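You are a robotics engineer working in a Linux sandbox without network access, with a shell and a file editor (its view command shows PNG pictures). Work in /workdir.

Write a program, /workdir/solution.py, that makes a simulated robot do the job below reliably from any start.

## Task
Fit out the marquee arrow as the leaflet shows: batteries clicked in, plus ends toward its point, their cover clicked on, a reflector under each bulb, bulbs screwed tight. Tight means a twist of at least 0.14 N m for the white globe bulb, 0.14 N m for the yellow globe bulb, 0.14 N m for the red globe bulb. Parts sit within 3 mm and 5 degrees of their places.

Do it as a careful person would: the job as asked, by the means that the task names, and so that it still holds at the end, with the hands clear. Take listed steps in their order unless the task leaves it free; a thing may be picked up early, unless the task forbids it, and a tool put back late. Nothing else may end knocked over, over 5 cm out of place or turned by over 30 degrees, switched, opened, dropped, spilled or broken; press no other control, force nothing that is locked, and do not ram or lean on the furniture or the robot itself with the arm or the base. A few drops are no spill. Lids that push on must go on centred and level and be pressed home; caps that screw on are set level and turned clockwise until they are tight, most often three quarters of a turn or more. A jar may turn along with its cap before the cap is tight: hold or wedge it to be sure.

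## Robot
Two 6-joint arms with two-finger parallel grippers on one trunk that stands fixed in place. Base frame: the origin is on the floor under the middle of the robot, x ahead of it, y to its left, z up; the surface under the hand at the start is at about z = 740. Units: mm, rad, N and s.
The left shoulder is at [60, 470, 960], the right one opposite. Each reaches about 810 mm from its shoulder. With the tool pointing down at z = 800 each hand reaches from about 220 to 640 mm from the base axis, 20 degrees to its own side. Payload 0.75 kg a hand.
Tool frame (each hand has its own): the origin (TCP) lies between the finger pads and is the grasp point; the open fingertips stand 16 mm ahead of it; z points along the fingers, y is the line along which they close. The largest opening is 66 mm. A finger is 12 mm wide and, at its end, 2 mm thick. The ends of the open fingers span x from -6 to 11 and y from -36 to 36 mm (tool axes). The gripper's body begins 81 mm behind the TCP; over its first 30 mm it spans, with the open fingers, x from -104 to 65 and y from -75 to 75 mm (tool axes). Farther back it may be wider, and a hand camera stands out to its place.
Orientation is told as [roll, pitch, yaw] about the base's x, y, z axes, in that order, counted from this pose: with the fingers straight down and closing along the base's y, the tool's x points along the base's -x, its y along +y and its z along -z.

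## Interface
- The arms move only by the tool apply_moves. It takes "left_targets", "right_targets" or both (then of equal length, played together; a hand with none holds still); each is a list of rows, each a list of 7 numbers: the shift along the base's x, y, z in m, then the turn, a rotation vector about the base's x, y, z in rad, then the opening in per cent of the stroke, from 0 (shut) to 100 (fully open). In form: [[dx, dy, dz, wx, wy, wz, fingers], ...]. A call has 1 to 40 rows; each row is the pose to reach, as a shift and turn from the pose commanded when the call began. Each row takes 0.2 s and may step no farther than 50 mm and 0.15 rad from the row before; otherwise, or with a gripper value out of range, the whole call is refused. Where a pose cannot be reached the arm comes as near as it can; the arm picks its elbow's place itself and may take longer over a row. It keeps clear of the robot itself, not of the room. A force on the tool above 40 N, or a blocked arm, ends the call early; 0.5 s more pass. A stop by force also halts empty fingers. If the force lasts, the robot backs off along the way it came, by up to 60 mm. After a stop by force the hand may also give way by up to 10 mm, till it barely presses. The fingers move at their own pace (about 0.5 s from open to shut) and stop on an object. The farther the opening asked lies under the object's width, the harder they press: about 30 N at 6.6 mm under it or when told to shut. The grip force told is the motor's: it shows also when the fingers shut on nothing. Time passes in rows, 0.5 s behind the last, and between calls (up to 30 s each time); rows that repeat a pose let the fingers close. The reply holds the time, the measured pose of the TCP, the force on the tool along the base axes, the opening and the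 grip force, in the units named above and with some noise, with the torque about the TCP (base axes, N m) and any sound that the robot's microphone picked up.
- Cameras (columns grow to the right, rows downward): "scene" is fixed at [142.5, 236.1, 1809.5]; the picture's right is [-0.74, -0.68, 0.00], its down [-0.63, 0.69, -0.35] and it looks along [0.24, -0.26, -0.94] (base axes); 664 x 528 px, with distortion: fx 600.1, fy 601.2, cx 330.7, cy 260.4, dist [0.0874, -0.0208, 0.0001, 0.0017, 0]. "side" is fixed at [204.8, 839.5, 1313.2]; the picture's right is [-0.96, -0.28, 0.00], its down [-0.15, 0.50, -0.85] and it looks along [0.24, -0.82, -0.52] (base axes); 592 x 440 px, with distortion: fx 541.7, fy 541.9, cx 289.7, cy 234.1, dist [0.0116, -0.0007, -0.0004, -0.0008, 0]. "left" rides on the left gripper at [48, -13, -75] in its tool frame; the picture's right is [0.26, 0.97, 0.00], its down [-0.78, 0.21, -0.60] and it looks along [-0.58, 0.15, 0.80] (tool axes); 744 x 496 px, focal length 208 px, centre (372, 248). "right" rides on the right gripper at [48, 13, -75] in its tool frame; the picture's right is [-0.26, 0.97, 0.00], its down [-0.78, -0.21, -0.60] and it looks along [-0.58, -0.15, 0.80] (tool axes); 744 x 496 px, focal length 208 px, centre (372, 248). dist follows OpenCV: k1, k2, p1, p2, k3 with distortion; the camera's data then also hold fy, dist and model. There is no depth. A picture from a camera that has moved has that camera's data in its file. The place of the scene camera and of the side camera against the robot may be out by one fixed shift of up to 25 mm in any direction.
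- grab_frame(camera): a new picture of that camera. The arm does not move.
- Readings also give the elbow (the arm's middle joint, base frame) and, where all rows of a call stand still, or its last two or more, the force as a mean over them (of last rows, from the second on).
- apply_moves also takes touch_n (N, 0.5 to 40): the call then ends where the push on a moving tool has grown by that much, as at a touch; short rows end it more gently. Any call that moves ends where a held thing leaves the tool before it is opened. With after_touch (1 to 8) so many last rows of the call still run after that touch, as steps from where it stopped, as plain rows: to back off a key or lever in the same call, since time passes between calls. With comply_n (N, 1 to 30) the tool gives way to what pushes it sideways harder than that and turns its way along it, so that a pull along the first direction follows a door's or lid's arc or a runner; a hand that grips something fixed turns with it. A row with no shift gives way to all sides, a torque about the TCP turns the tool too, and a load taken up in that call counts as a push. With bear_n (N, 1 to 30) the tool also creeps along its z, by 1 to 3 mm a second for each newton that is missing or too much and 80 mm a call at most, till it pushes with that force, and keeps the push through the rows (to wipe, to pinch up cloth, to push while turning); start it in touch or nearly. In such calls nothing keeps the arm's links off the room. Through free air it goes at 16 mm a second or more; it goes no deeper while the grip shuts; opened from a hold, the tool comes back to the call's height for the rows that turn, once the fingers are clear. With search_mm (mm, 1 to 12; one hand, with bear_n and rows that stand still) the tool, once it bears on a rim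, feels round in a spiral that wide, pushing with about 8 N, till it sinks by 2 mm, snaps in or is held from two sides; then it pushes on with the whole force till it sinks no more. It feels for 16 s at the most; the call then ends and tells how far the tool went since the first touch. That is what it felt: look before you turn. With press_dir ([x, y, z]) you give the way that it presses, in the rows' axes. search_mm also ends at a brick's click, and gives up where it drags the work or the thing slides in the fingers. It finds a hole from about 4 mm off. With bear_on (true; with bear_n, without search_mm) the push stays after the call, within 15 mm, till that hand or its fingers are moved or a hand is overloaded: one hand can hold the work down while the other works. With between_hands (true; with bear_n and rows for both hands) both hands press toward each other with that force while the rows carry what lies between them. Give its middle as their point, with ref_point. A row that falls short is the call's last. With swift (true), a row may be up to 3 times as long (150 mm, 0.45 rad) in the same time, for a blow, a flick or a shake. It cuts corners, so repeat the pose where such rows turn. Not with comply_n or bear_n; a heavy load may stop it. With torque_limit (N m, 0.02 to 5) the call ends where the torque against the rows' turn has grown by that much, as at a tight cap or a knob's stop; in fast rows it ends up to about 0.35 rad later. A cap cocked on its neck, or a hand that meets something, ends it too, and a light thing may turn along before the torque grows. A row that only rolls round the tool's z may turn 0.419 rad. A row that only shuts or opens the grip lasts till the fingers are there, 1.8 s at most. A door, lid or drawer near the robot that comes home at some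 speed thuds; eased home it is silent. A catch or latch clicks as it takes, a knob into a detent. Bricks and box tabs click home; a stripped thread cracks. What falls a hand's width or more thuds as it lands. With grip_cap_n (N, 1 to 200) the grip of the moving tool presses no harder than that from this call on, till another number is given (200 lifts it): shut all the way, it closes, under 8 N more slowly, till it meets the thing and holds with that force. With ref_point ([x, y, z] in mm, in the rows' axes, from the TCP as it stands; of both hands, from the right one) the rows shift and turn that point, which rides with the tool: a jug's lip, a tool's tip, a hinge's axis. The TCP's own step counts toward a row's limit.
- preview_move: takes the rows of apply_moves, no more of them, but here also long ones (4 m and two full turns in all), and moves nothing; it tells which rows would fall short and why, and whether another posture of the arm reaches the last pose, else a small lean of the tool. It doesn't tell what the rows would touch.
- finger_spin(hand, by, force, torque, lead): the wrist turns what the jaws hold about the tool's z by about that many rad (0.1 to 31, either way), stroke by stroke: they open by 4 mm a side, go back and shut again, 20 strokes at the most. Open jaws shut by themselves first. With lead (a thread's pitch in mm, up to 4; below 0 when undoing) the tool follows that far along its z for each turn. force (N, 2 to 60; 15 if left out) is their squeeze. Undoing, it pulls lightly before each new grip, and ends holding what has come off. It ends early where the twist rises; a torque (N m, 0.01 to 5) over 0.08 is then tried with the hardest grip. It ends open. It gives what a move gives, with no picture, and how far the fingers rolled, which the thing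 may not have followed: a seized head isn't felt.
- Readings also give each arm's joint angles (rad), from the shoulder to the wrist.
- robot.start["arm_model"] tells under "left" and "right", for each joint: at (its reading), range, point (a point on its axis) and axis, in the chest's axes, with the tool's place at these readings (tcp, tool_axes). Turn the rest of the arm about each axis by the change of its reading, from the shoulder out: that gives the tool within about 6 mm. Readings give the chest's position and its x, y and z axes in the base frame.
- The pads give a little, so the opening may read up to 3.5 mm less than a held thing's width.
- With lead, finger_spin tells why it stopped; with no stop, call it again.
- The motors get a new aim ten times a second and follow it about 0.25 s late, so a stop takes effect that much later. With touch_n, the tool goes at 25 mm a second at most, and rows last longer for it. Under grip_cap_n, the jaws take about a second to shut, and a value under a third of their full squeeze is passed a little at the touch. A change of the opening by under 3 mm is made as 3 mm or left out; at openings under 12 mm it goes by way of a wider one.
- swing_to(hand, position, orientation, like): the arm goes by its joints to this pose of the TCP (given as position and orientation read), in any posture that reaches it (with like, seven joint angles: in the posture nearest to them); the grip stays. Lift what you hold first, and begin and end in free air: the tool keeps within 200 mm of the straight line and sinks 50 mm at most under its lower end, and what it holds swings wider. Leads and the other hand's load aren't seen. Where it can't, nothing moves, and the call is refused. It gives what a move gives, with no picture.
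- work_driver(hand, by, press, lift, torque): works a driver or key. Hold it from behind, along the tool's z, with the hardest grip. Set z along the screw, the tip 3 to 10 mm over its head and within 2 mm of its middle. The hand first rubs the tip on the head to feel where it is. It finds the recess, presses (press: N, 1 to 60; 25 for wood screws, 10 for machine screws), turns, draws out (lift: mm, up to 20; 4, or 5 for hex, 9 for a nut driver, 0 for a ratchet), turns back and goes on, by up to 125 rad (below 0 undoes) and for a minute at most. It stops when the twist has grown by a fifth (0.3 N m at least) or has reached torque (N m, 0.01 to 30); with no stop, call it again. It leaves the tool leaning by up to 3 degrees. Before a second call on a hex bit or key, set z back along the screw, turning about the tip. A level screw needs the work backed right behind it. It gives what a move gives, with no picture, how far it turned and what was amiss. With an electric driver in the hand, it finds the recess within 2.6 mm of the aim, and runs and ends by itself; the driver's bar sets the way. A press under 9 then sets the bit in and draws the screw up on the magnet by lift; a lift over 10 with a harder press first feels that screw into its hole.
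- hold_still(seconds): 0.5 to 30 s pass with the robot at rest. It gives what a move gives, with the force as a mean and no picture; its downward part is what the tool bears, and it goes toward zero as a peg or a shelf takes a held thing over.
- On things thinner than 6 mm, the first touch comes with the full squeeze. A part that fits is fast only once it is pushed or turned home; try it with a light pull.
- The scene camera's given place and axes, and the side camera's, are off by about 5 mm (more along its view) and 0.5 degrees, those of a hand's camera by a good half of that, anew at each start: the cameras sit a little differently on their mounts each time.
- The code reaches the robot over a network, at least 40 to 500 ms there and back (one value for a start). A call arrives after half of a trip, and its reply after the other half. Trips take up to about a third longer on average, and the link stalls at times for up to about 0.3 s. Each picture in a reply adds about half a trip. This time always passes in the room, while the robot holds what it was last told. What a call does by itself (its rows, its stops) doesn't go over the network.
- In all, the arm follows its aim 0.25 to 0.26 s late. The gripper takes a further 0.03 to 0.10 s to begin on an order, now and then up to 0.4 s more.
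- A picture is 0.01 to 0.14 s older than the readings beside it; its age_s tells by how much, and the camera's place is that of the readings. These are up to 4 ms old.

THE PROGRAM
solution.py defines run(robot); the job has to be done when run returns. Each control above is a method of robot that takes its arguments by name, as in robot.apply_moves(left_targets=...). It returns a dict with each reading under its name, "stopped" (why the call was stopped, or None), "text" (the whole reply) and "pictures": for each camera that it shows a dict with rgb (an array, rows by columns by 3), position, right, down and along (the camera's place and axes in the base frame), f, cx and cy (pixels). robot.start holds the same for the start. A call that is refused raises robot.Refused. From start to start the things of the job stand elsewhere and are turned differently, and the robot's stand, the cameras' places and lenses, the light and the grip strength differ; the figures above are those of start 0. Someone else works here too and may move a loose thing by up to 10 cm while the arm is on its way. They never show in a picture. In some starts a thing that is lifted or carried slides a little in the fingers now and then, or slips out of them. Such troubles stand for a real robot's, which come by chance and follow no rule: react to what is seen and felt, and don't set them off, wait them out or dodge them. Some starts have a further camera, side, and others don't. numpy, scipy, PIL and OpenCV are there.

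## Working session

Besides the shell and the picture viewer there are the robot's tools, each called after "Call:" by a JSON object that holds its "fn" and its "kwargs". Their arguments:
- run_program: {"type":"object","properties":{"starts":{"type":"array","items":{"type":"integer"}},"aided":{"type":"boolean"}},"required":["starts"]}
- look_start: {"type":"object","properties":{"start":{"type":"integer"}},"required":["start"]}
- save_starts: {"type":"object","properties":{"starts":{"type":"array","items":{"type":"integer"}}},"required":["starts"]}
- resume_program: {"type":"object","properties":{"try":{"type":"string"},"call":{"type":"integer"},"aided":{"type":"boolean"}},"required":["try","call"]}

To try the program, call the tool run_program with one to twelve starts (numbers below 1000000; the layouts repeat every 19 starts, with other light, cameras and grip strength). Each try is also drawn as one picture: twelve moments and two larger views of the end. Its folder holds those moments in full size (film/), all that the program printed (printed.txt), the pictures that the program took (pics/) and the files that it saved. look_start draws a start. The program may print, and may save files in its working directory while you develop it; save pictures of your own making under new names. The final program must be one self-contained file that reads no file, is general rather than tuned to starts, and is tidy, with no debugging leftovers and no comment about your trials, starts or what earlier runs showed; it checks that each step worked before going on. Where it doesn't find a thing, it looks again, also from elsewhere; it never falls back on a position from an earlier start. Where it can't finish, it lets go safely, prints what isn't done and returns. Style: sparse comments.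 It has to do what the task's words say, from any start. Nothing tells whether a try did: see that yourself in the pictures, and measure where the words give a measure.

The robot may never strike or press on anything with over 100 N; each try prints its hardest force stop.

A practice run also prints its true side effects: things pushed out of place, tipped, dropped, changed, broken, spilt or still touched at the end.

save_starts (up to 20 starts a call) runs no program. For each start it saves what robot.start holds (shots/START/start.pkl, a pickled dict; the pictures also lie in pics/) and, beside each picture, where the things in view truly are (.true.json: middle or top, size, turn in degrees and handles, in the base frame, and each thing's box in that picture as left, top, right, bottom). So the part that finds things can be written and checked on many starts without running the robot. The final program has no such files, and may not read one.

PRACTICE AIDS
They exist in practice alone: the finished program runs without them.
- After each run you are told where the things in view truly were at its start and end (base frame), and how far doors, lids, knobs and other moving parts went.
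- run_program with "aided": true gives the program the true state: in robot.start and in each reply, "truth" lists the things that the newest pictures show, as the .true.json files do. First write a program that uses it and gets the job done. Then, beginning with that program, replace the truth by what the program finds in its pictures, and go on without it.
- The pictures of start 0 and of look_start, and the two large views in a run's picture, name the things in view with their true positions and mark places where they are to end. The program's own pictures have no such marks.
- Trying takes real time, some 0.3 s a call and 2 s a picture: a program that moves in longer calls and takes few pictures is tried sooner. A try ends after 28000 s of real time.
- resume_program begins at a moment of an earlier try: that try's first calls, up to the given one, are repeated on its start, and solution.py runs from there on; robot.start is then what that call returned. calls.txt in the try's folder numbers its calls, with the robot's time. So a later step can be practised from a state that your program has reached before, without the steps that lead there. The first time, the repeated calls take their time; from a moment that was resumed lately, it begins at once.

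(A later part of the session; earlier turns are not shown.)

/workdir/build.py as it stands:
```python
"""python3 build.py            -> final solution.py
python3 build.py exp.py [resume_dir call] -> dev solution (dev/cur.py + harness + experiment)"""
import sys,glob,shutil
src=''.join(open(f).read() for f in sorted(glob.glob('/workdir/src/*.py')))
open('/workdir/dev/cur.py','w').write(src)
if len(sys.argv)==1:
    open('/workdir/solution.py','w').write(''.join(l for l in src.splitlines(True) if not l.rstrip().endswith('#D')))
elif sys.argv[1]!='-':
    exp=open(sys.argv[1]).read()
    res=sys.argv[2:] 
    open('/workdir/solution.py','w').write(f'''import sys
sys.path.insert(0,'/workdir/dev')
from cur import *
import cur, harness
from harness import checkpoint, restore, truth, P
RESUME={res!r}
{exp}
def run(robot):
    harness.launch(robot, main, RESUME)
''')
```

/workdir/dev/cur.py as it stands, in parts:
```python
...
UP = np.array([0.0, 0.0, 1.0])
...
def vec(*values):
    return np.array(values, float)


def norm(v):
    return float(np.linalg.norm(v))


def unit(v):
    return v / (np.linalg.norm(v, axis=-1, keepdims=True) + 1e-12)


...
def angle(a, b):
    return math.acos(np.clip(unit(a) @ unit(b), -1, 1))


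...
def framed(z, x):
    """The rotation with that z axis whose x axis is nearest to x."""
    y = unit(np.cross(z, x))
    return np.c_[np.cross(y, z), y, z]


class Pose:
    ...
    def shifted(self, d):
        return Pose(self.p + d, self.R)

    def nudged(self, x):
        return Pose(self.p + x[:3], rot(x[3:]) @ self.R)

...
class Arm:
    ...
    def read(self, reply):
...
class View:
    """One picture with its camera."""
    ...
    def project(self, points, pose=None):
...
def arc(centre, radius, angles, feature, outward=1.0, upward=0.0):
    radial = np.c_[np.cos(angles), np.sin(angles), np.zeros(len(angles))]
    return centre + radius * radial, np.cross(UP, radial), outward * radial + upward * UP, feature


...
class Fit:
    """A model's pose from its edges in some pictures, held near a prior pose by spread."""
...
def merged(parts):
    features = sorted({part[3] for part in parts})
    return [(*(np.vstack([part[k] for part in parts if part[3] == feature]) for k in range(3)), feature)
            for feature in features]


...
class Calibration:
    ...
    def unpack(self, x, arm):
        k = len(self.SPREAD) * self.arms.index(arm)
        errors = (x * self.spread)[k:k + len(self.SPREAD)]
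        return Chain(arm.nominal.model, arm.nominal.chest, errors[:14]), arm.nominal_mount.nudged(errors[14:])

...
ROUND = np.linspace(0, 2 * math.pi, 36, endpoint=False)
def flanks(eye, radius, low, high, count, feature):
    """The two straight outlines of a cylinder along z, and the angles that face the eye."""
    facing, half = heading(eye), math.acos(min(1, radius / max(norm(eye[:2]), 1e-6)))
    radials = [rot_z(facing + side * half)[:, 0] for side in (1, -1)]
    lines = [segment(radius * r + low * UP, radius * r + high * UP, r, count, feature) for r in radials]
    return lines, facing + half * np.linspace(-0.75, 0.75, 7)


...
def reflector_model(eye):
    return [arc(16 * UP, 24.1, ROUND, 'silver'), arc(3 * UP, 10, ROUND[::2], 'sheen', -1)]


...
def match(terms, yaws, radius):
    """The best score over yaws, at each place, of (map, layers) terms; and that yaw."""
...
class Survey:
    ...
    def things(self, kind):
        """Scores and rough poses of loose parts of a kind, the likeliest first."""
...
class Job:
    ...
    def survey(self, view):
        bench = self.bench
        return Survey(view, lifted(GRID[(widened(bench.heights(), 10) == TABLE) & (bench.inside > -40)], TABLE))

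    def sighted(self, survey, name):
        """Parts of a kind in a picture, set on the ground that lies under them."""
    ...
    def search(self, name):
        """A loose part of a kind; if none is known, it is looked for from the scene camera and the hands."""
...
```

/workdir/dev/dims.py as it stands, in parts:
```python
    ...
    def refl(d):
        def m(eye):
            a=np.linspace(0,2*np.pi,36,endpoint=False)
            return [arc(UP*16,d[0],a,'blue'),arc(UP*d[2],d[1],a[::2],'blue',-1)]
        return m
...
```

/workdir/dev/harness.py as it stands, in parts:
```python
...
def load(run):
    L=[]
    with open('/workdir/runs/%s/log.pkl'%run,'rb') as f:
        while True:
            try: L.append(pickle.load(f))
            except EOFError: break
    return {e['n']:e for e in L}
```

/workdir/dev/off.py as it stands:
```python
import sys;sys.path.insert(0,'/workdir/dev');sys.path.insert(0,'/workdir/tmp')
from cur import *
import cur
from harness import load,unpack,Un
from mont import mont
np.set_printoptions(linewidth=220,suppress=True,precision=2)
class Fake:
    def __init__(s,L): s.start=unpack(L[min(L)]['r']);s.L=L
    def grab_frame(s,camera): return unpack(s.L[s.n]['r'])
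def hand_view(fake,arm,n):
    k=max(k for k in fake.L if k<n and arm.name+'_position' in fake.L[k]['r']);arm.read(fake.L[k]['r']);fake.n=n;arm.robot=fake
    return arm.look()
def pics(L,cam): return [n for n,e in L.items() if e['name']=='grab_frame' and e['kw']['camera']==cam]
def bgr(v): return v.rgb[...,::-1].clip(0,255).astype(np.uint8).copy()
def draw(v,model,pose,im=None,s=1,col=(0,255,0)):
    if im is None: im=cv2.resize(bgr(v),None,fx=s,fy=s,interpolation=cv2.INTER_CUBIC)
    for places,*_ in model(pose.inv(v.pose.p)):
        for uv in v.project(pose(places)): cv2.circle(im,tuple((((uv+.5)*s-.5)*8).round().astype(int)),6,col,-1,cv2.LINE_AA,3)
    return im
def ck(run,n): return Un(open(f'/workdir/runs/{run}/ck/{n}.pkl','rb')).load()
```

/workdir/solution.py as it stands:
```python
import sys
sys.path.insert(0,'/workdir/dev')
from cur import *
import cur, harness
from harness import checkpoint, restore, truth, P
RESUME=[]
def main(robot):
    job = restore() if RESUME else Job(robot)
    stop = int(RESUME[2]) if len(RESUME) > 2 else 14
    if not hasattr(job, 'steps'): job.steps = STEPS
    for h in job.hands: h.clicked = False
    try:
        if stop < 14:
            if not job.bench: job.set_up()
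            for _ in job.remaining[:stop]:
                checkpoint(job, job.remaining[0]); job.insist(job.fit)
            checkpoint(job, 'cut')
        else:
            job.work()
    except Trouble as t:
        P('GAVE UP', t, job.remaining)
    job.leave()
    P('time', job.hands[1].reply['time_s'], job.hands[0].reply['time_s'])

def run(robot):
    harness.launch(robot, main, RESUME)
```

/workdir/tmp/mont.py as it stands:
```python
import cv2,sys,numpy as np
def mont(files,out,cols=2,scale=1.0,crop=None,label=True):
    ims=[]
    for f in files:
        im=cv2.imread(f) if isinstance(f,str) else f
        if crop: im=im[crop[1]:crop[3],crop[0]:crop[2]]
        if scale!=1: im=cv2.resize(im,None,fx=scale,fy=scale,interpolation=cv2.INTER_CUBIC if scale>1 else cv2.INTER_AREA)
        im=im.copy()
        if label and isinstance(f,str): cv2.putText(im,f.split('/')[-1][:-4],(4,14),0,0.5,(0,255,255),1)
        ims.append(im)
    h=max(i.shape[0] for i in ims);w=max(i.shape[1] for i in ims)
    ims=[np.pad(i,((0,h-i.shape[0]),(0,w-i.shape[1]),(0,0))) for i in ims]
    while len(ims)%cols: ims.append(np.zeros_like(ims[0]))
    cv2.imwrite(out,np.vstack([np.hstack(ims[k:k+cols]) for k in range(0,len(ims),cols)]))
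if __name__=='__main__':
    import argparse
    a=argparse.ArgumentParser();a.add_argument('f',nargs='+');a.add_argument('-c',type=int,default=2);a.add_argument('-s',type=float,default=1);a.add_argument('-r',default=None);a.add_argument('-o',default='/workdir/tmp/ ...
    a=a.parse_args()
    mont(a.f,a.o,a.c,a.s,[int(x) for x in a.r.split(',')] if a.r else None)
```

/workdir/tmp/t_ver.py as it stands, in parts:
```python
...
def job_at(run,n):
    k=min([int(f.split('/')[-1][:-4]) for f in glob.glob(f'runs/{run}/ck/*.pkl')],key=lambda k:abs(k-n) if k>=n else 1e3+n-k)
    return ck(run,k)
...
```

View /workdir/tmp/v.png

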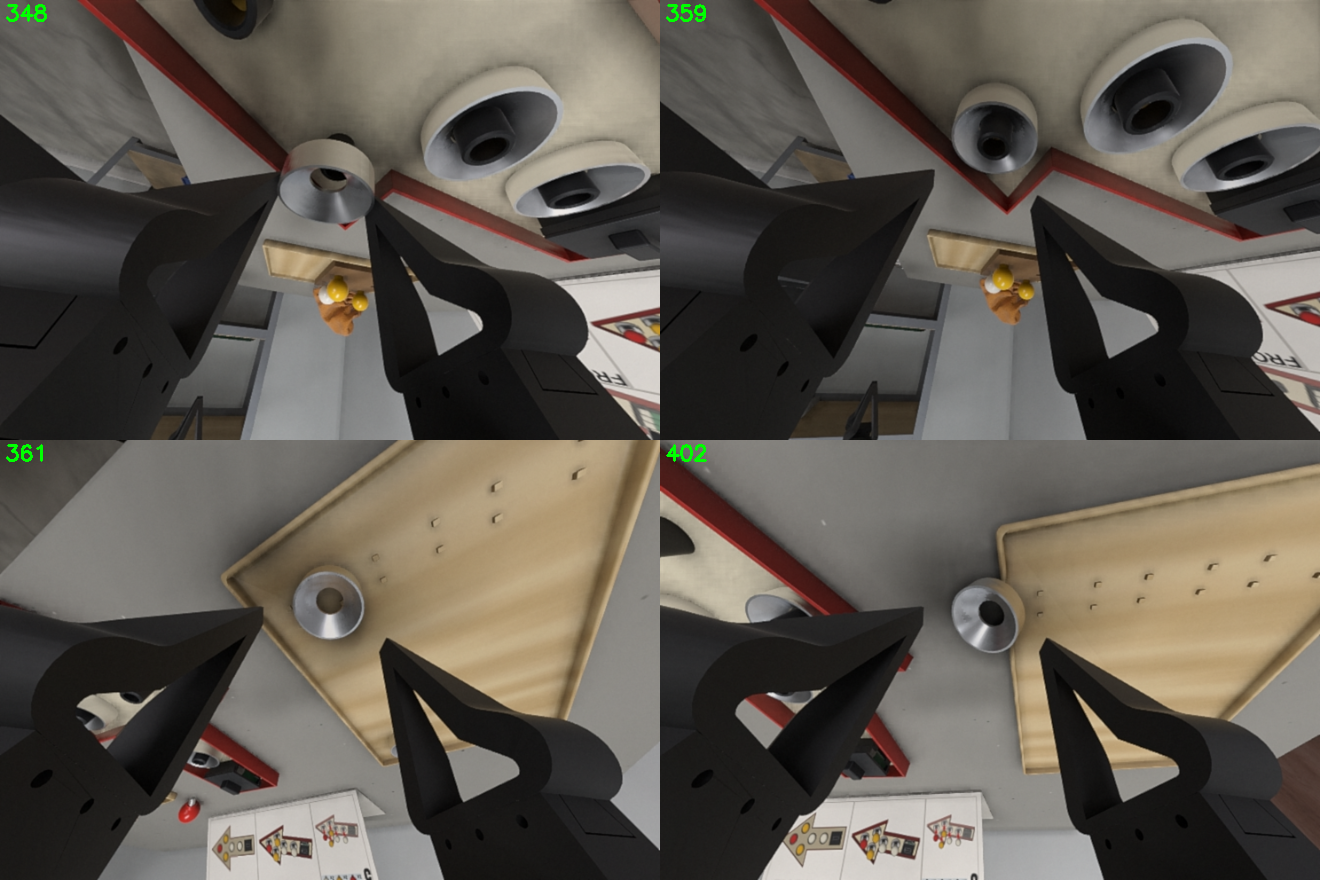

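```bash
cd /workdir; python3 build.py - ; cat > tmp/t_refl.py <<'E'
from t_ver import *
import re,sys,pickle
data=[]
for run in sys.argv[1:]:
    L=load(run);F=Fake(L);tr=open(f'runs/{run}/trace.txt').read().split('\n');kind=None
    J=job_at(run,99999)
    for l in tr:
        m=re.search(r"checkpoint \('(\w+)'",l)
        if m: kind=m.group(1)
        if kind!='reflector': continue
        m=re.match(r'\[(\d+)\] (held|inspect reflector) \[([^\]]*)\] \[([^\]]*)\].*\] ([\d.]+) (\d+)( TRUE.*)?$',l)
        if m:
            n=int(m.group(1));cam=L[n]['kw']['camera'];h=J.hands[cam=='right']
            v=hand_view(F,h,n)
            p=np.array(m.group(3).split(),float);z=unit(np.array(m.group(4).split(),float))
            pose=Pose(p,framed(z,vec(1,0.1,0)))
            if m.group(2)=='held': pose=h.tool*pose
            v.hidden; v.arm=None; v.rgb=v.rgb.astype(np.uint8)
            data.append((run,n,m.group(2),v,pose,float(m.group(5)),m.group(7)))
sel=sorted(data,key=lambda d:d[5])[:45]+data[::12]
pickle.dump(sel,open('tmp/refl.pkl','wb'))
for d in sel[:45]: print(d[0],d[1],d[2],d[5],d[6])
E
./py tmp/t_refl.py 029_start8 029_start5 029_start11 029_start12 029_start16 029_start18 029_start25 029_start29 029_start33 | cut -c1-100
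```

```text
029_start8 442 inspect reflector 0.0  TRUE [348.0, 119.0, 757.0] y74 t24
029_start8 461 inspect reflector 0.0  TRUE [466.0, -69.0, 753.0] y2 t0
029_start8 481 inspect reflector 0.0  TRUE [339.0, -111.0, 753.0] y-137 t0
029_start8 500 inspect reflector 0.0  TRUE [339.0, -111.0, 753.0] y-137 t0
029_start8 541 inspect reflector 0.0  TRUE [348.0, 119.0, 757.0] y74 t24
029_start8 561 inspect reflector 0.0  TRUE [466.0, -69.0, 753.0] y2 t0
029_start18 291 inspect reflector 0.0  TRUE [425.0, 255.0, 752.0] y-144 t0
029_start29 328 inspect reflector 0.0  TRUE [530.0, 428.0, 752.0] y90 t0
029_start8 520 inspect reflector 0.333  TRUE [348.0, 119.0, 757.0] y74 t24
029_start8 306 held 0.341 None
029_start8 311 held 0.341 None
029_start8 422 inspect reflector 0.352  TRUE [348.0, 119.0, 757.0] y74 t24
029_start8 402 inspect reflector 0.389  TRUE [348.0, 119.0, 757.0] y74 t24
029_start5 327 held 0.413 None
029_start8 304 held 0.477 None
029_start8 348 held 0.488 None
029_start18 339 held 0.489 None
029_start18 337 held 0.5 None
029_start5 351 held 0.533 None
029_start11 395 held 0.533 None
029_start5 353 held 0.556 None
029_start5 366 held 0.556 None
029_start29 442 held 0.558 None
029_start16 330 held 0.578 None
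029_start16 301 held 0.587 None
029_start16 374 held 0.587 None
029_start8 245 held 0.591 None
029_start29 403 held 0.596 None
029_start8 350 held 0.605 None
029_start11 393 held 0.609 None
029_start33 309 held 0.614 None
029_start33 364 held 0.614 None
029_start8 243 held 0.622 None
029_start5 285 held 0.63 None
029_start16 303 held 0.63 None
029_start16 376 held 0.63 None
029_start29 405 held 0.63 None
029_start8 267 held 0.636 None
029_start5 283 held 0.652 None
029_start25 255 held 0.659 None
029_start33 344 held 0.659 None
029_start18 196 held 0.667 None
029_start33 386 held 0.667 None
029_start16 277 held 0.674 None
029_start33 423 held 0.674 None
```

```bash
cd /workdir; cat > tmp/t_refl2.py <<'E'
from off import *
import pickle
D=pickle.load(open('tmp/refl.pkl','rb'))
ims=[]
for run,n,what,v,pose,s,t in D[8:20]:
    v.rgb=v.rgb.astype(np.float32)
    c=v.project(pose([0,0,10])).astype(int);S=2.5
    im=draw(v,reflector_model,pose,s=S)
    x,y=(c*S).astype(int);r=150
    im=cv2.copyMakeBorder(im,r,r,r,r,0)[y:y+2*r,x:x+2*r].copy()
    cv2.putText(im,f'{run[9:]}:{n} {s}',(3,15),0,0.5,(0,255,255),1);ims.append(im)
cv2.imwrite('tmp/v.png',np.vstack([np.hstack(ims[i:i+4]) for i in range(0,12,4)]))
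E
./py tmp/t_refl2.py
```

```text
(no output)
```

View /workdir/tmp/v.png

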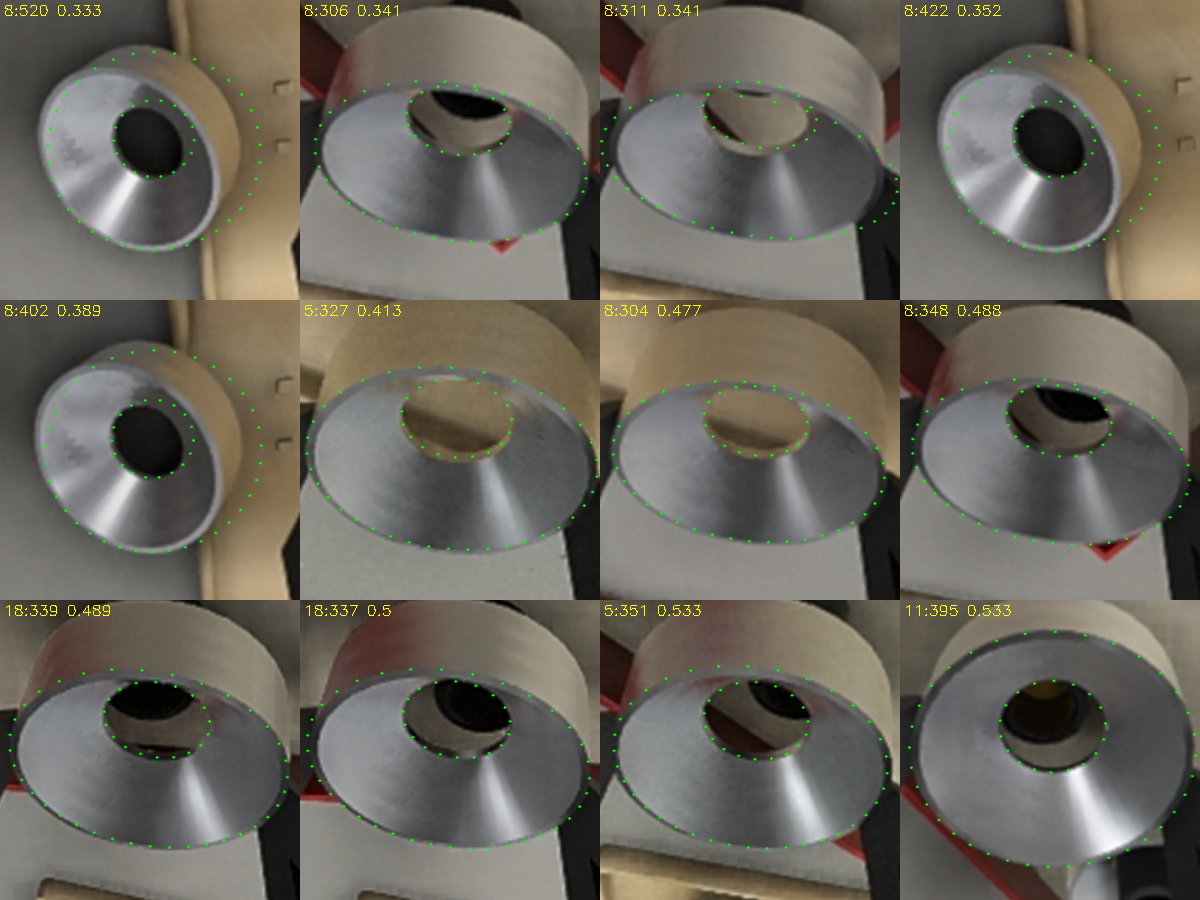

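```bash
cd /workdir; cat > tmp/t_refl3.py <<'E'
from off import *
import pickle
D=pickle.load(open('tmp/refl.pkl','rb'))
def mA(eye): return reflector_model(eye)
def hole(eye):
    places,*rest=arc(3*UP,10,ROUND[::2],'any',-1)
    t=(16-3)/(eye[2]-3)
    seen=np.linalg.norm((places+t*(eye-places))[:,:2],axis=1)<21.5
    return (places[seen],rest[0][seen],rest[1][seen],'any')
def mB(eye): return merged([arc(16*UP,24.1,ROUND,'any'),hole(eye)])
def mC(eye): return merged([arc(16*UP,24.1,ROUND[::2],'silver'),arc(16*UP,24.1,ROUND,'any'),hole(eye)])
def foot(eye):
    if norm(eye[:2])<30: return []
    lines,facing=flanks(eye,24.1,3,13,3,'any')
    return [arc(0*UP,24.1,facing,'any')]+lines
def mD(eye): return merged([arc(16*UP,24.1,ROUND[::2],'silver'),arc(16*UP,24.1,ROUND,'any'),hole(eye)]+foot(eye))
def mE(eye): return merged([arc(16*UP,24.1,ROUND,'silver'),arc(16*UP,24.1,ROUND,'any'),arc(3*UP,10,ROUND[::2],'sheen',-1),hole(eye)]+foot(eye))
if __name__=='__main__':
  M=[mA,mB,mC,mD,mE];out=[]
  for run,n,what,v,pose,s,t in D[9:]:
    if s<0.4 and what!='held': continue
    v.rgb=v.rgb.astype(np.float32)
    row=[]
    for m in M:
        f=Fit([v],m,pose.nudged(vec(.7,-.7,.5,0.02,0.02,0)),[2,2,2,0.08,0.08,0.04],(5,3,2,2))
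        d=f.pose([0,0,16])-pose([0,0,16])
        false=max(Fit([v],m,pose.shifted(v.pose.R@vec(*sh,0)),[2,2,2,0.08,0.08,0.04],(5,3,2,2)).score for sh in ((9,0),(0,-9),(-30,-30),(30,-30)))
        row.append((f.score,norm(d),angle(f.pose.R[:,2],pose.R[:,2]),false))
    out.append(row)
    if s<0.55: print(run[9:],n,what[:4],' | '.join('%.2f %.1f %.2f %.2f'%r for r in row))
  out=np.array(out)
  print('min score',out[...,0].min(0),'med',np.median(out[...,0],0),'\nshift med/90',np.median(out[...,1],0),np.percentile(out[...,1],90,0),'\nang',np.median(out[...,2],0),np.percentile(out[...,2],90,0),'\nfalse med/max',np.median(out[...,3],0),out[...,3].max(0))
E
./py tmp/t_refl3.py
```

```text
8 306 held 0.35 0.9 0.02 0.00 | 0.78 1.7 0.03 0.12 | 0.67 2.4 0.03 0.12 | 0.52 1.6 0.04 0.14 | 0.45 0.7 0.04 0.12
8 311 held 0.22 0.9 0.02 0.00 | 0.36 0.9 0.02 0.00 | 0.33 1.2 0.02 0.11 | 0.40 1.5 0.01 0.14 | 0.31 1.5 0.01 0.08
5 327 held 0.50 0.8 0.02 0.00 | 0.72 1.0 0.01 0.14 | 0.48 2.0 0.01 0.19 | 0.56 1.1 0.01 0.16 | 0.43 1.0 0.00 0.13
8 304 held 0.22 1.1 0.02 0.00 | 0.53 1.4 0.03 0.18 | 0.47 1.9 0.03 0.14 | 0.52 0.7 0.05 0.15 | 0.40 1.1 0.03 0.11
8 348 held 0.51 1.3 0.04 0.00 | 0.58 1.5 0.03 0.18 | 0.54 1.7 0.04 0.20 | 0.59 1.0 0.03 0.14 | 0.49 1.1 0.03 0.12
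18 339 held 0.41 1.7 0.05 0.10 | 0.72 1.3 0.05 0.21 | 0.49 1.3 0.04 0.19 | 0.54 1.2 0.04 0.15 | 0.46 1.2 0.05 0.14
18 337 held 0.39 0.6 0.06 0.00 | 0.77 1.2 0.04 0.18 | 0.62 1.4 0.04 0.16 | 0.63 1.1 0.04 0.16 | 0.56 0.9 0.04 0.13
5 351 held 0.40 1.1 0.03 0.00 | 0.65 1.3 0.03 0.25 | 0.55 1.2 0.04 0.19 | 0.58 1.1 0.03 0.16 | 0.52 1.1 0.03 0.17
11 395 held 0.57 0.8 0.05 0.00 | 0.64 0.9 0.04 0.12 | 0.57 1.1 0.04 0.08 | 0.61 0.9 0.04 0.08 | 0.54 0.9 0.05 0.07
min score [0.22 0.36 0.33 0.39 0.31] med [0.57 0.67 0.6  0.64 0.6 ] 
shift med/90 [0.49 1.16 1.19 1.01 0.95] [1.13 1.41 1.56 1.38 1.26] 
ang [0.02 0.04 0.04 0.04 0.03] [0.06 0.06 0.06 0.06 0.07] 
false med/max [0.   0.17 0.13 0.13 0.11] [0.21 0.42 0.3  0.26 0.24]
```

```bash
cd /workdir; cat > tmp/t_refl4.py <<'E'
from off import *
import pickle
from t_refl3 import hole,foot,mD
D=pickle.load(open('tmp/refl.pkl','rb'))
old=cur.strength
def st(rgb,f):
    if f.startswith('metal'): return np.maximum(old(rgb,'silver'),float(f[5:])*old(rgb,'dark'))
    return old(rgb,f)
cur.strength=st
def mk(k,h,ft):
    def m(eye):
        hh=hole(eye)
        return merged([arc(16*UP,24.1,ROUND,'metal%g'%k),hh[:3]+(h,)]+(foot(eye) if ft else []))
    return m
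M=[reflector_model,mk(0,'sheen',0),mk(0.3,'sheen',0),mk(0.6,'sheen',0),mk(0.3,'any',0),mk(0.3,'any',1)];out=[]
if __name__=='__main__':
  for run,n,what,v,pose,s,t in D[9:]:
    if s<0.4 and what!='held' or n==311: continue
    v.rgb=v.rgb.astype(np.float32)
    row=[]
    for m in M:
        f=Fit([v],m,pose.nudged(vec(.3,-.3,.3,0.01,0.01,0)),[2,2,2,0.08,0.08,0.04],(5,3,2,2))
        d=f.pose([0,0,16])-pose([0,0,16])
        false=max(Fit([v],m,pose.shifted(v.pose.R@vec(*sh,0)),[2,2,2,0.08,0.08,0.04],(5,3,2,2)).score for sh in ((9,0),(0,-9),(-30,-30),(30,-30)))
        row.append((f.score,norm(d),angle(f.pose.R[:,2],pose.R[:,2]),false))
    out.append(row)
    if s<0.55: print(run[9:],n,what[:4],' | '.join('%.2f %.1f %.2f'%r[:3] for r in row))
  out=np.array(out)
  print('min score',out[...,0].min(0),'med',np.median(out[...,0],0),'\nshift med/90',np.median(out[...,1],0),np.percentile(out[...,1],90,0),'\nang',np.median(out[...,2],0),np.percentile(out[...,2],90,0),'\nfalse med/max',np.median(out[...,3],0),out[...,3].max(0))
E
./py tmp/t_refl4.py
```

```text
8 306 held 0.47 0.8 0.01 | 0.53 1.1 0.02 | 0.64 1.0 0.04 | 0.62 1.0 0.04 | 0.64 1.4 0.04 | 0.69 1.0 0.05
5 327 held 0.55 0.8 0.02 | 0.54 1.1 0.01 | 0.59 0.3 0.02 | 0.74 0.6 0.03 | 0.60 0.5 0.03 | 0.57 0.5 0.04
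8 304 held 0.47 0.3 0.02 | 0.49 0.6 0.02 | 0.69 0.1 0.01 | 0.76 0.6 0.02 | 0.55 0.5 0.02 | 0.61 0.4 0.02
8 348 held 0.49 0.5 0.00 | 0.47 0.6 0.00 | 0.65 1.3 0.04 | 0.68 1.3 0.03 | 0.68 1.7 0.04 | 0.62 1.1 0.03
18 339 held 0.41 0.8 0.00 | 0.44 0.9 0.01 | 0.78 0.8 0.03 | 0.85 0.8 0.03 | 0.80 1.0 0.02 | 0.75 0.9 0.03
18 337 held 0.50 0.2 0.00 | 0.56 0.3 0.01 | 0.80 0.5 0.02 | 0.85 0.4 0.02 | 0.83 0.5 0.02 | 0.69 1.0 0.03
5 351 held 0.47 0.5 0.02 | 0.52 0.5 0.01 | 0.64 0.9 0.01 | 0.75 2.7 0.01 | 0.56 0.9 0.01 | 0.53 0.9 0.01
11 395 held 0.60 0.8 0.05 | 0.60 0.8 0.05 | 0.83 0.6 0.02 | 0.85 0.6 0.02 | 0.80 0.6 0.02 | 0.83 1.0 0.02
min score [0.41 0.44 0.52 0.6  0.55 0.53] med [0.6  0.6  0.75 0.81 0.74 0.75] 
shift med/90 [0.42 0.42 0.42 0.61 0.42 0.68] [0.96 1.08 1.08 1.36 1.11 1.19] 
ang [0.01 0.01 0.01 0.02 0.02 0.02] [0.05 0.05 0.03 0.03 0.03 0.04] 
false med/max [0.   0.   0.   0.   0.09 0.1 ] [0.21 0.21 0.23 0.21 0.27 0.25]
```

```bash
cd /workdir; W=170 ./trc 029_start25 | awk '/^\[(6[1-9][0-9]|70[0-9])\]/' | cut -c1-150 | head -60; W=170 ./trc 029_start25 | grep listed | grep white | head -8
```

```text
[611] tighten [-0.39 -0.16 0.09 0.23 0.2 0.21 0.39] 0.1 -1.16
[615] arrow [0.21 0.2 -0.06 -0.42 -1.12 -0.89] 0.758 141
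[615] seated white 1 [0.15 -0.1 0.58 0.03 0.01 -0.] 0.833 30 TRUE [369, -41, 781] y-77 t0
[615] checkpoint ('white', 0)
[617] scene arrow (array([363.56, -38.45, -0.76]), 0.5373563218390804) had [363.88 -39.73 -0.77] TRUE [367, -40, 752] y-44 t0
[617] trays [0.03 -0.34 0.] [-1.19 -0.08 0.]
[619] listed white [689. 22. 758.] 0.451 TRUE [622, -233, 766] y-10 t156
[621] listed white [398. -79. 758.] 0.547 TRUE [369, -41, 781] y-77 t0
[623] globe [398.06 -67.17 756.85] from [0.17 12.24 -1.65] 0.306 11 TRUE [369, -41, 781] y-77 t0
[623] TROUBLE the white is not where it was seen
[623] checkpoint trouble
[626] scene arrow (array([363.5 , -38.42, -0.76]), 0.5603448275862069) had [363.56 -38.45 -0.76] TRUE [367, -40, 752] y-44 t0
[626] trays [0.1 -0.57 0.] [-0.03 0.02 -0.]
[627] scene arrow (array([363.53, -38.36, -0.76]), 0.5862068965517241) had [363.5 -38.42 -0.76] TRUE [367, -40, 752] y-44 t0
[627] trays [0.1 0.06 -0.] [-0.03 -0. 0.]
[631] listed white [683. 244. 758.] 0.536 TRUE [369, -41, 781] y-77 t0
[634] globe [680.6 220.92 768.92] from [-2.41 -23.5 10.42] 0.333 12 TRUE [369, -41, 781] y-77 t0
[634] TROUBLE the white is not where it was seen
[634] checkpoint trouble
[637] scene arrow (array([363.55, -38.41, -0.76]), 0.5689655172413793) had [363.53 -38.36 -0.76] TRUE [367, -40, 752] y-44 t0
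[637] trays [-0.24 -0.54 0.] [0.01 -0.04 -0.]
[638] scene arrow (array([363.53, -38.41, -0.76]), 0.5689655172413793) had [363.55 -38.41 -0.76] TRUE [367, -40, 752] y-44 t0
[638] trays [0.13 0.52 -0.] [0.07 0.08 -0.]
[642] listed white [762. 370. 758.] 0.505 TRUE [369, -41, 781] y-77 t0
[644] listed white [762. 370. 758.] 0.505 TRUE [369, -41, 781] y-77 t0
[647] listed white [627. -238. 758.] 0.702 TRUE [622, -233, 766] y-10 t156
[650] globe [623.19 -233.35 758.68] from [-4.29 5.08 0.18] 0.917 33 TRUE [622, -233, 766] y-10 t156
[650] axis [0.41 -0.19 -0.89] 153.2 8.55
[652] globe [622.95 -233.44 758.82] from [-0.24 -0.09 0.14] 0.861 31 TRUE [622, -233, 766] y-10 t156
[652] axis [0.41 -0.19 -0.89] 153.2 12.5
[652] grasp [621.25 -235.29 762.88] slant 0.58 axis in hand [-0.36 0.44 0.82] False
[655] near [-0.36 -0.2 -0.22] 0.588 30
[656] settled [0.62 0.73 1.01]
[657] gripped 35.5 12.8 [0.71 0.56 1.32]
[659] held [-2.32 -0.47 5.37] [-0.39 0.46 0.8] moved [-0.8 -0.36 -0.23 -19.73 -46.44 -3.31] 0.75 24
[659] put down [362.33 -274.97 766.07] 0.8 [-0.82 0.5 -0.28] 1 -3
[667] globe [350.14 -273.75 763.2] from [-9.86 -3.75 -0.8] 0.833 30 TRUE [358, -279, 766] y-113 t112
[667] axis [-0.66 0.59 -0.46] 117.3 13.8
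[670] globe [350.19 -273.62 762.91] from [0.05 0.14 -0.29] 0.861 31 TRUE [358, -279, 766] y-113 t112
[670] axis [-0.73 0.57 -0.37] 111.7 20.3
[670] grasp [349.43 -272.48 768.05] slant 0.3 axis in hand [-0.94 0.34 0.09] False
[674] near [-0.04 0.28 0.05] 0.722 39
[675] settled [0.13 -0.04 -0.1]
[676] gripped 35.9 12.6 [-0.46 -1.29 -1.11]
[678] held [-0.79 -0.32 4.7] [-0.94 0.33 0.08] moved [-0.26 0.72 1.03 0.12 -5.54 7.9] 0.659 27
[678] put down [359.68 -272.75 766.78] 0.45 [-0.33 0.88 0.34] 2 -3
[685] globe [362.88 -273.47 762.77] from [2.88 -3.47 -0.12] 0.861 31 TRUE [368, -281, 759] y172 t69
[685] axis [-0.34 0.87 0.35] 69.3 9.48
[687] globe [362.98 -273.52 762.83] from [0.11 -0.05 0.06] 0.833 30 TRUE [368, -281, 759] y172 t69
[687] axis [-0.34 0.87 0.35] 69.3 19.9
[687] grasp [361.52 -271.08 766.93] slant 0.58 axis in hand [-0.57 -0.13 -0.81] True
[690] near [-0.2 0.3 -0.45] 0.837 41
[693] settled [-0.12 -0.76 0.25]
[694] gripped 37.6 12.7 [0.26 -0.09 0.77]
[696] held [-1.56 0.32 6.25] [-0.53 -0.14 -0.84] moved [-0.95 0.14 0.73 -4.73 -48.01 5.02] 0.744 29
[698] held [-1.95 0.23 6.66] [-0.55 -0.15 -0.82] moved [-0.39 -0.09 0.41 -2.81 28.59 0.63] 0.868 33
[698] arrow [-0.05 -1.61 -0.16 -1.25 -0.61 -1.37] 0.825 132
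[700] held [-1.99 0.21 6.71] [-0.55 -0.15 -0.82] moved [-0.04 -0.02 0.05 -2.75 -3.07 2.02] 0.667 26
[700] arrow [-0.1 0.08 0.24 -1.32 -0.67 -0.64] 0.841 127
[703] peck 0 [0.26 0.04 8.26] [-2. -0.4 4.6]
[32] listed white [449. -344. 784.] 0.981 TRUE [451, -349, 775] y88 t0
[305] listed white [449. -344. 784.] 0.928 TRUE [451, -349, 775] y88 t0
[399] listed white [450. -344. 784.] 0.921 TRUE [450, -349, 775] y87 t0
[619] listed white [689. 22. 758.] 0.451 TRUE [622, -233, 766] y-10 t156
[621] listed white [398. -79. 758.] 0.547 TRUE [369, -41, 781] y-77 t0
[631] listed white [683. 244. 758.] 0.536 TRUE [369, -41, 781] y-77 t0
[642] listed white [762. 370. 758.] 0.505 TRUE [369, -41, 781] y-77 t0
[644] listed white [762. 370. 758.] 0.505 TRUE [369, -41, 781] y-77 t0
```

```bash
cd /workdir; cat > tmp/t2.py <<'E'
from t_ver import *
run='029_start25';L=load(run);J=job_at(run,615)
v=View(unpack(L[617]['r'])['pictures']['scene']);v.pose=J.scene_pose
S=J.survey(v);print(S.grey)
for s,p in S.things('white'): print(round(s,2),p.p)
for p in J.sighted(S,'white'): print(p.pose.p,p.score)
uv=v.project([622,-233,759]).astype(int);print(uv)
im=bgr(v);x,y=uv
crop=cv2.resize(im[max(0,y-60):y+60,max(0,x-60):x+60],None,fx=4,fy=4,interpolation=cv2.INTER_CUBIC)
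F=Fake(L);h=J.hands[1];hv=hand_view(F,h,619)
top=np.hstack([cv2.resize(im,(604,480)),cv2.resize(crop,(480,480))])
bot=cv2.resize(bgr(hv),(720,480));bot=np.hstack([bot,np.zeros((480,364,3),np.uint8)])
cv2.imwrite('tmp/v.png',np.vstack([top,bot]))
print(v.rgb[y-3:y+4,x].round())
S=J.survey(hv);print(S.grey)
for p in J.sighted(S,'white'): print(p.pose.p,p.score)
E
./py tmp/t2.py
```

```text
[152.   144.54 135.57]
0.92 [374. -30. 761.]
0.91 [370. -36. 783.]
0.81 [884.  60. 783.]
0.75 [882. 356. 783.]
0.75 [890. -62. 783.]
0.7 [884. 192. 783.]
0.67 [890. 366. 761.]
0.67 [884. 154. 761.]
0.65 [892.  68. 761.]
0.64 [886. 310. 761.]
[374.53 -29.41 758.5 ] 0.8839617689450582
[375.21 -30.28 758.5 ] 0.8783509095509847
[532 313]
[[103.  96.  87.]
 [101.  92.  81.]
 [ 93.  83.  72.]
 [108.  99.  87.]
 [157. 148. 137.]
 [149. 141. 130.]
 [127. 118. 107.]]
[196.92 191.36 186.56]
[357.6    8.76 758.5 ] 0.7171172049310472
[355.99   6.9  758.5 ] 0.7094514873292711
[689.25  21.95 758.5 ] 0.4512290477752685
```

View /workdir/tmp/v.png

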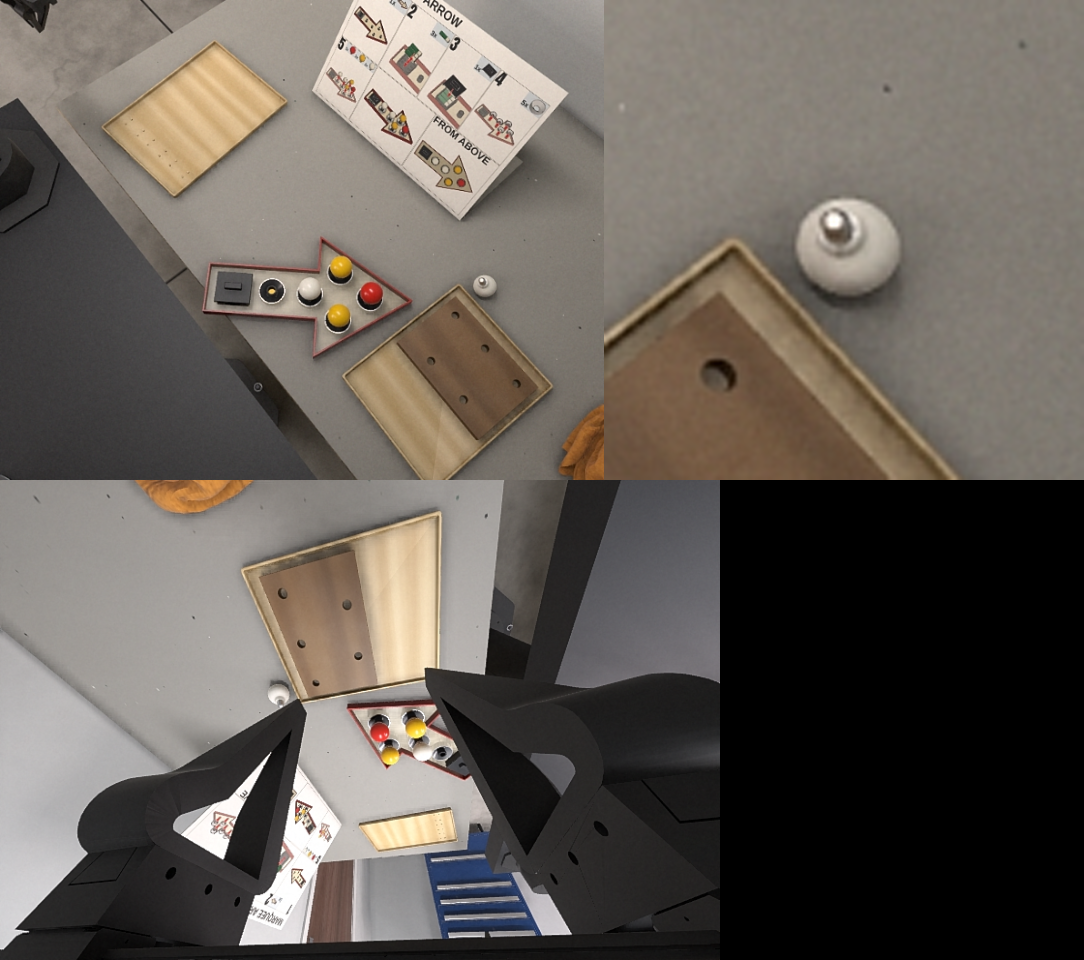

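```bash
cd /workdir; cat > tmp/ls.py <<'E'
import re,glob,numpy as np,collections,sys
R=collections.defaultdict(set)
for f in [f for a in sys.argv[1:] for f in glob.glob(f'runs/{a}*/trace.txt')]:
    for l in open(f):
        m=re.match(r'\[\d+\] listed (\w+) \[([^\]]*)\] ([-\d.]+) TRUE \[([^\]]*)\]',l)
        if m:
            p=np.array(m.group(2).split(),float);t=np.array(m.group(4).replace(',',' ').split(),float)
            R[m.group(1),bool(np.linalg.norm((p-t)[:2])<25)].add((round(float(m.group(3)),2),f[5:-10],int(p[0]/20),int(p[1]/20)))
for k in sorted(R):
    v=sorted(R[k]);print(k,len(v),[x[0] for x in (v[:14] if k[1] else v[::-1][:14])])
E
python3 tmp/ls.py 026 029
```

```text
('battery', True) 53 [0.89, 0.89, 0.9, 0.9, 0.9, 0.9, 0.91, 0.91, 0.91, 0.91, 0.92, 0.92, 0.92, 0.92]
('cover', True) 19 [0.9, 0.94, 0.94, 0.95, 0.95, 0.96, 0.96, 0.96, 0.96, 0.97, 0.97, 0.97, 0.98, 0.98]
('red', False) 4 [0.61, 0.57, 0.52, 0.48]
('red', True) 32 [0.68, 0.73, 0.73, 0.74, 0.74, 0.75, 0.75, 0.75, 0.75, 0.76, 0.76, 0.76, 0.77, 0.77]
('reflector', False) 9 [0.37, 0.35, 0.34, 0.32, 0.29, 0.28, 0.21, 0.19, 0.17]
('reflector', True) 129 [0.05, 0.06, 0.09, 0.21, 0.22, 0.23, 0.24, 0.26, 0.37, 0.54, 0.62, 0.63, 0.64, 0.65]
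('white', False) 8 [0.63, 0.62, 0.55, 0.55, 0.54, 0.51, 0.49, 0.45]
('white', True) 66 [0.48, 0.51, 0.7, 0.77, 0.79, 0.85, 0.87, 0.88, 0.88, 0.9, 0.9, 0.9, 0.91, 0.92]
('yellow', True) 73 [0.42, 0.47, 0.67, 0.75, 0.78, 0.78, 0.78, 0.79, 0.79, 0.8, 0.8, 0.81, 0.81, 0.81]
```

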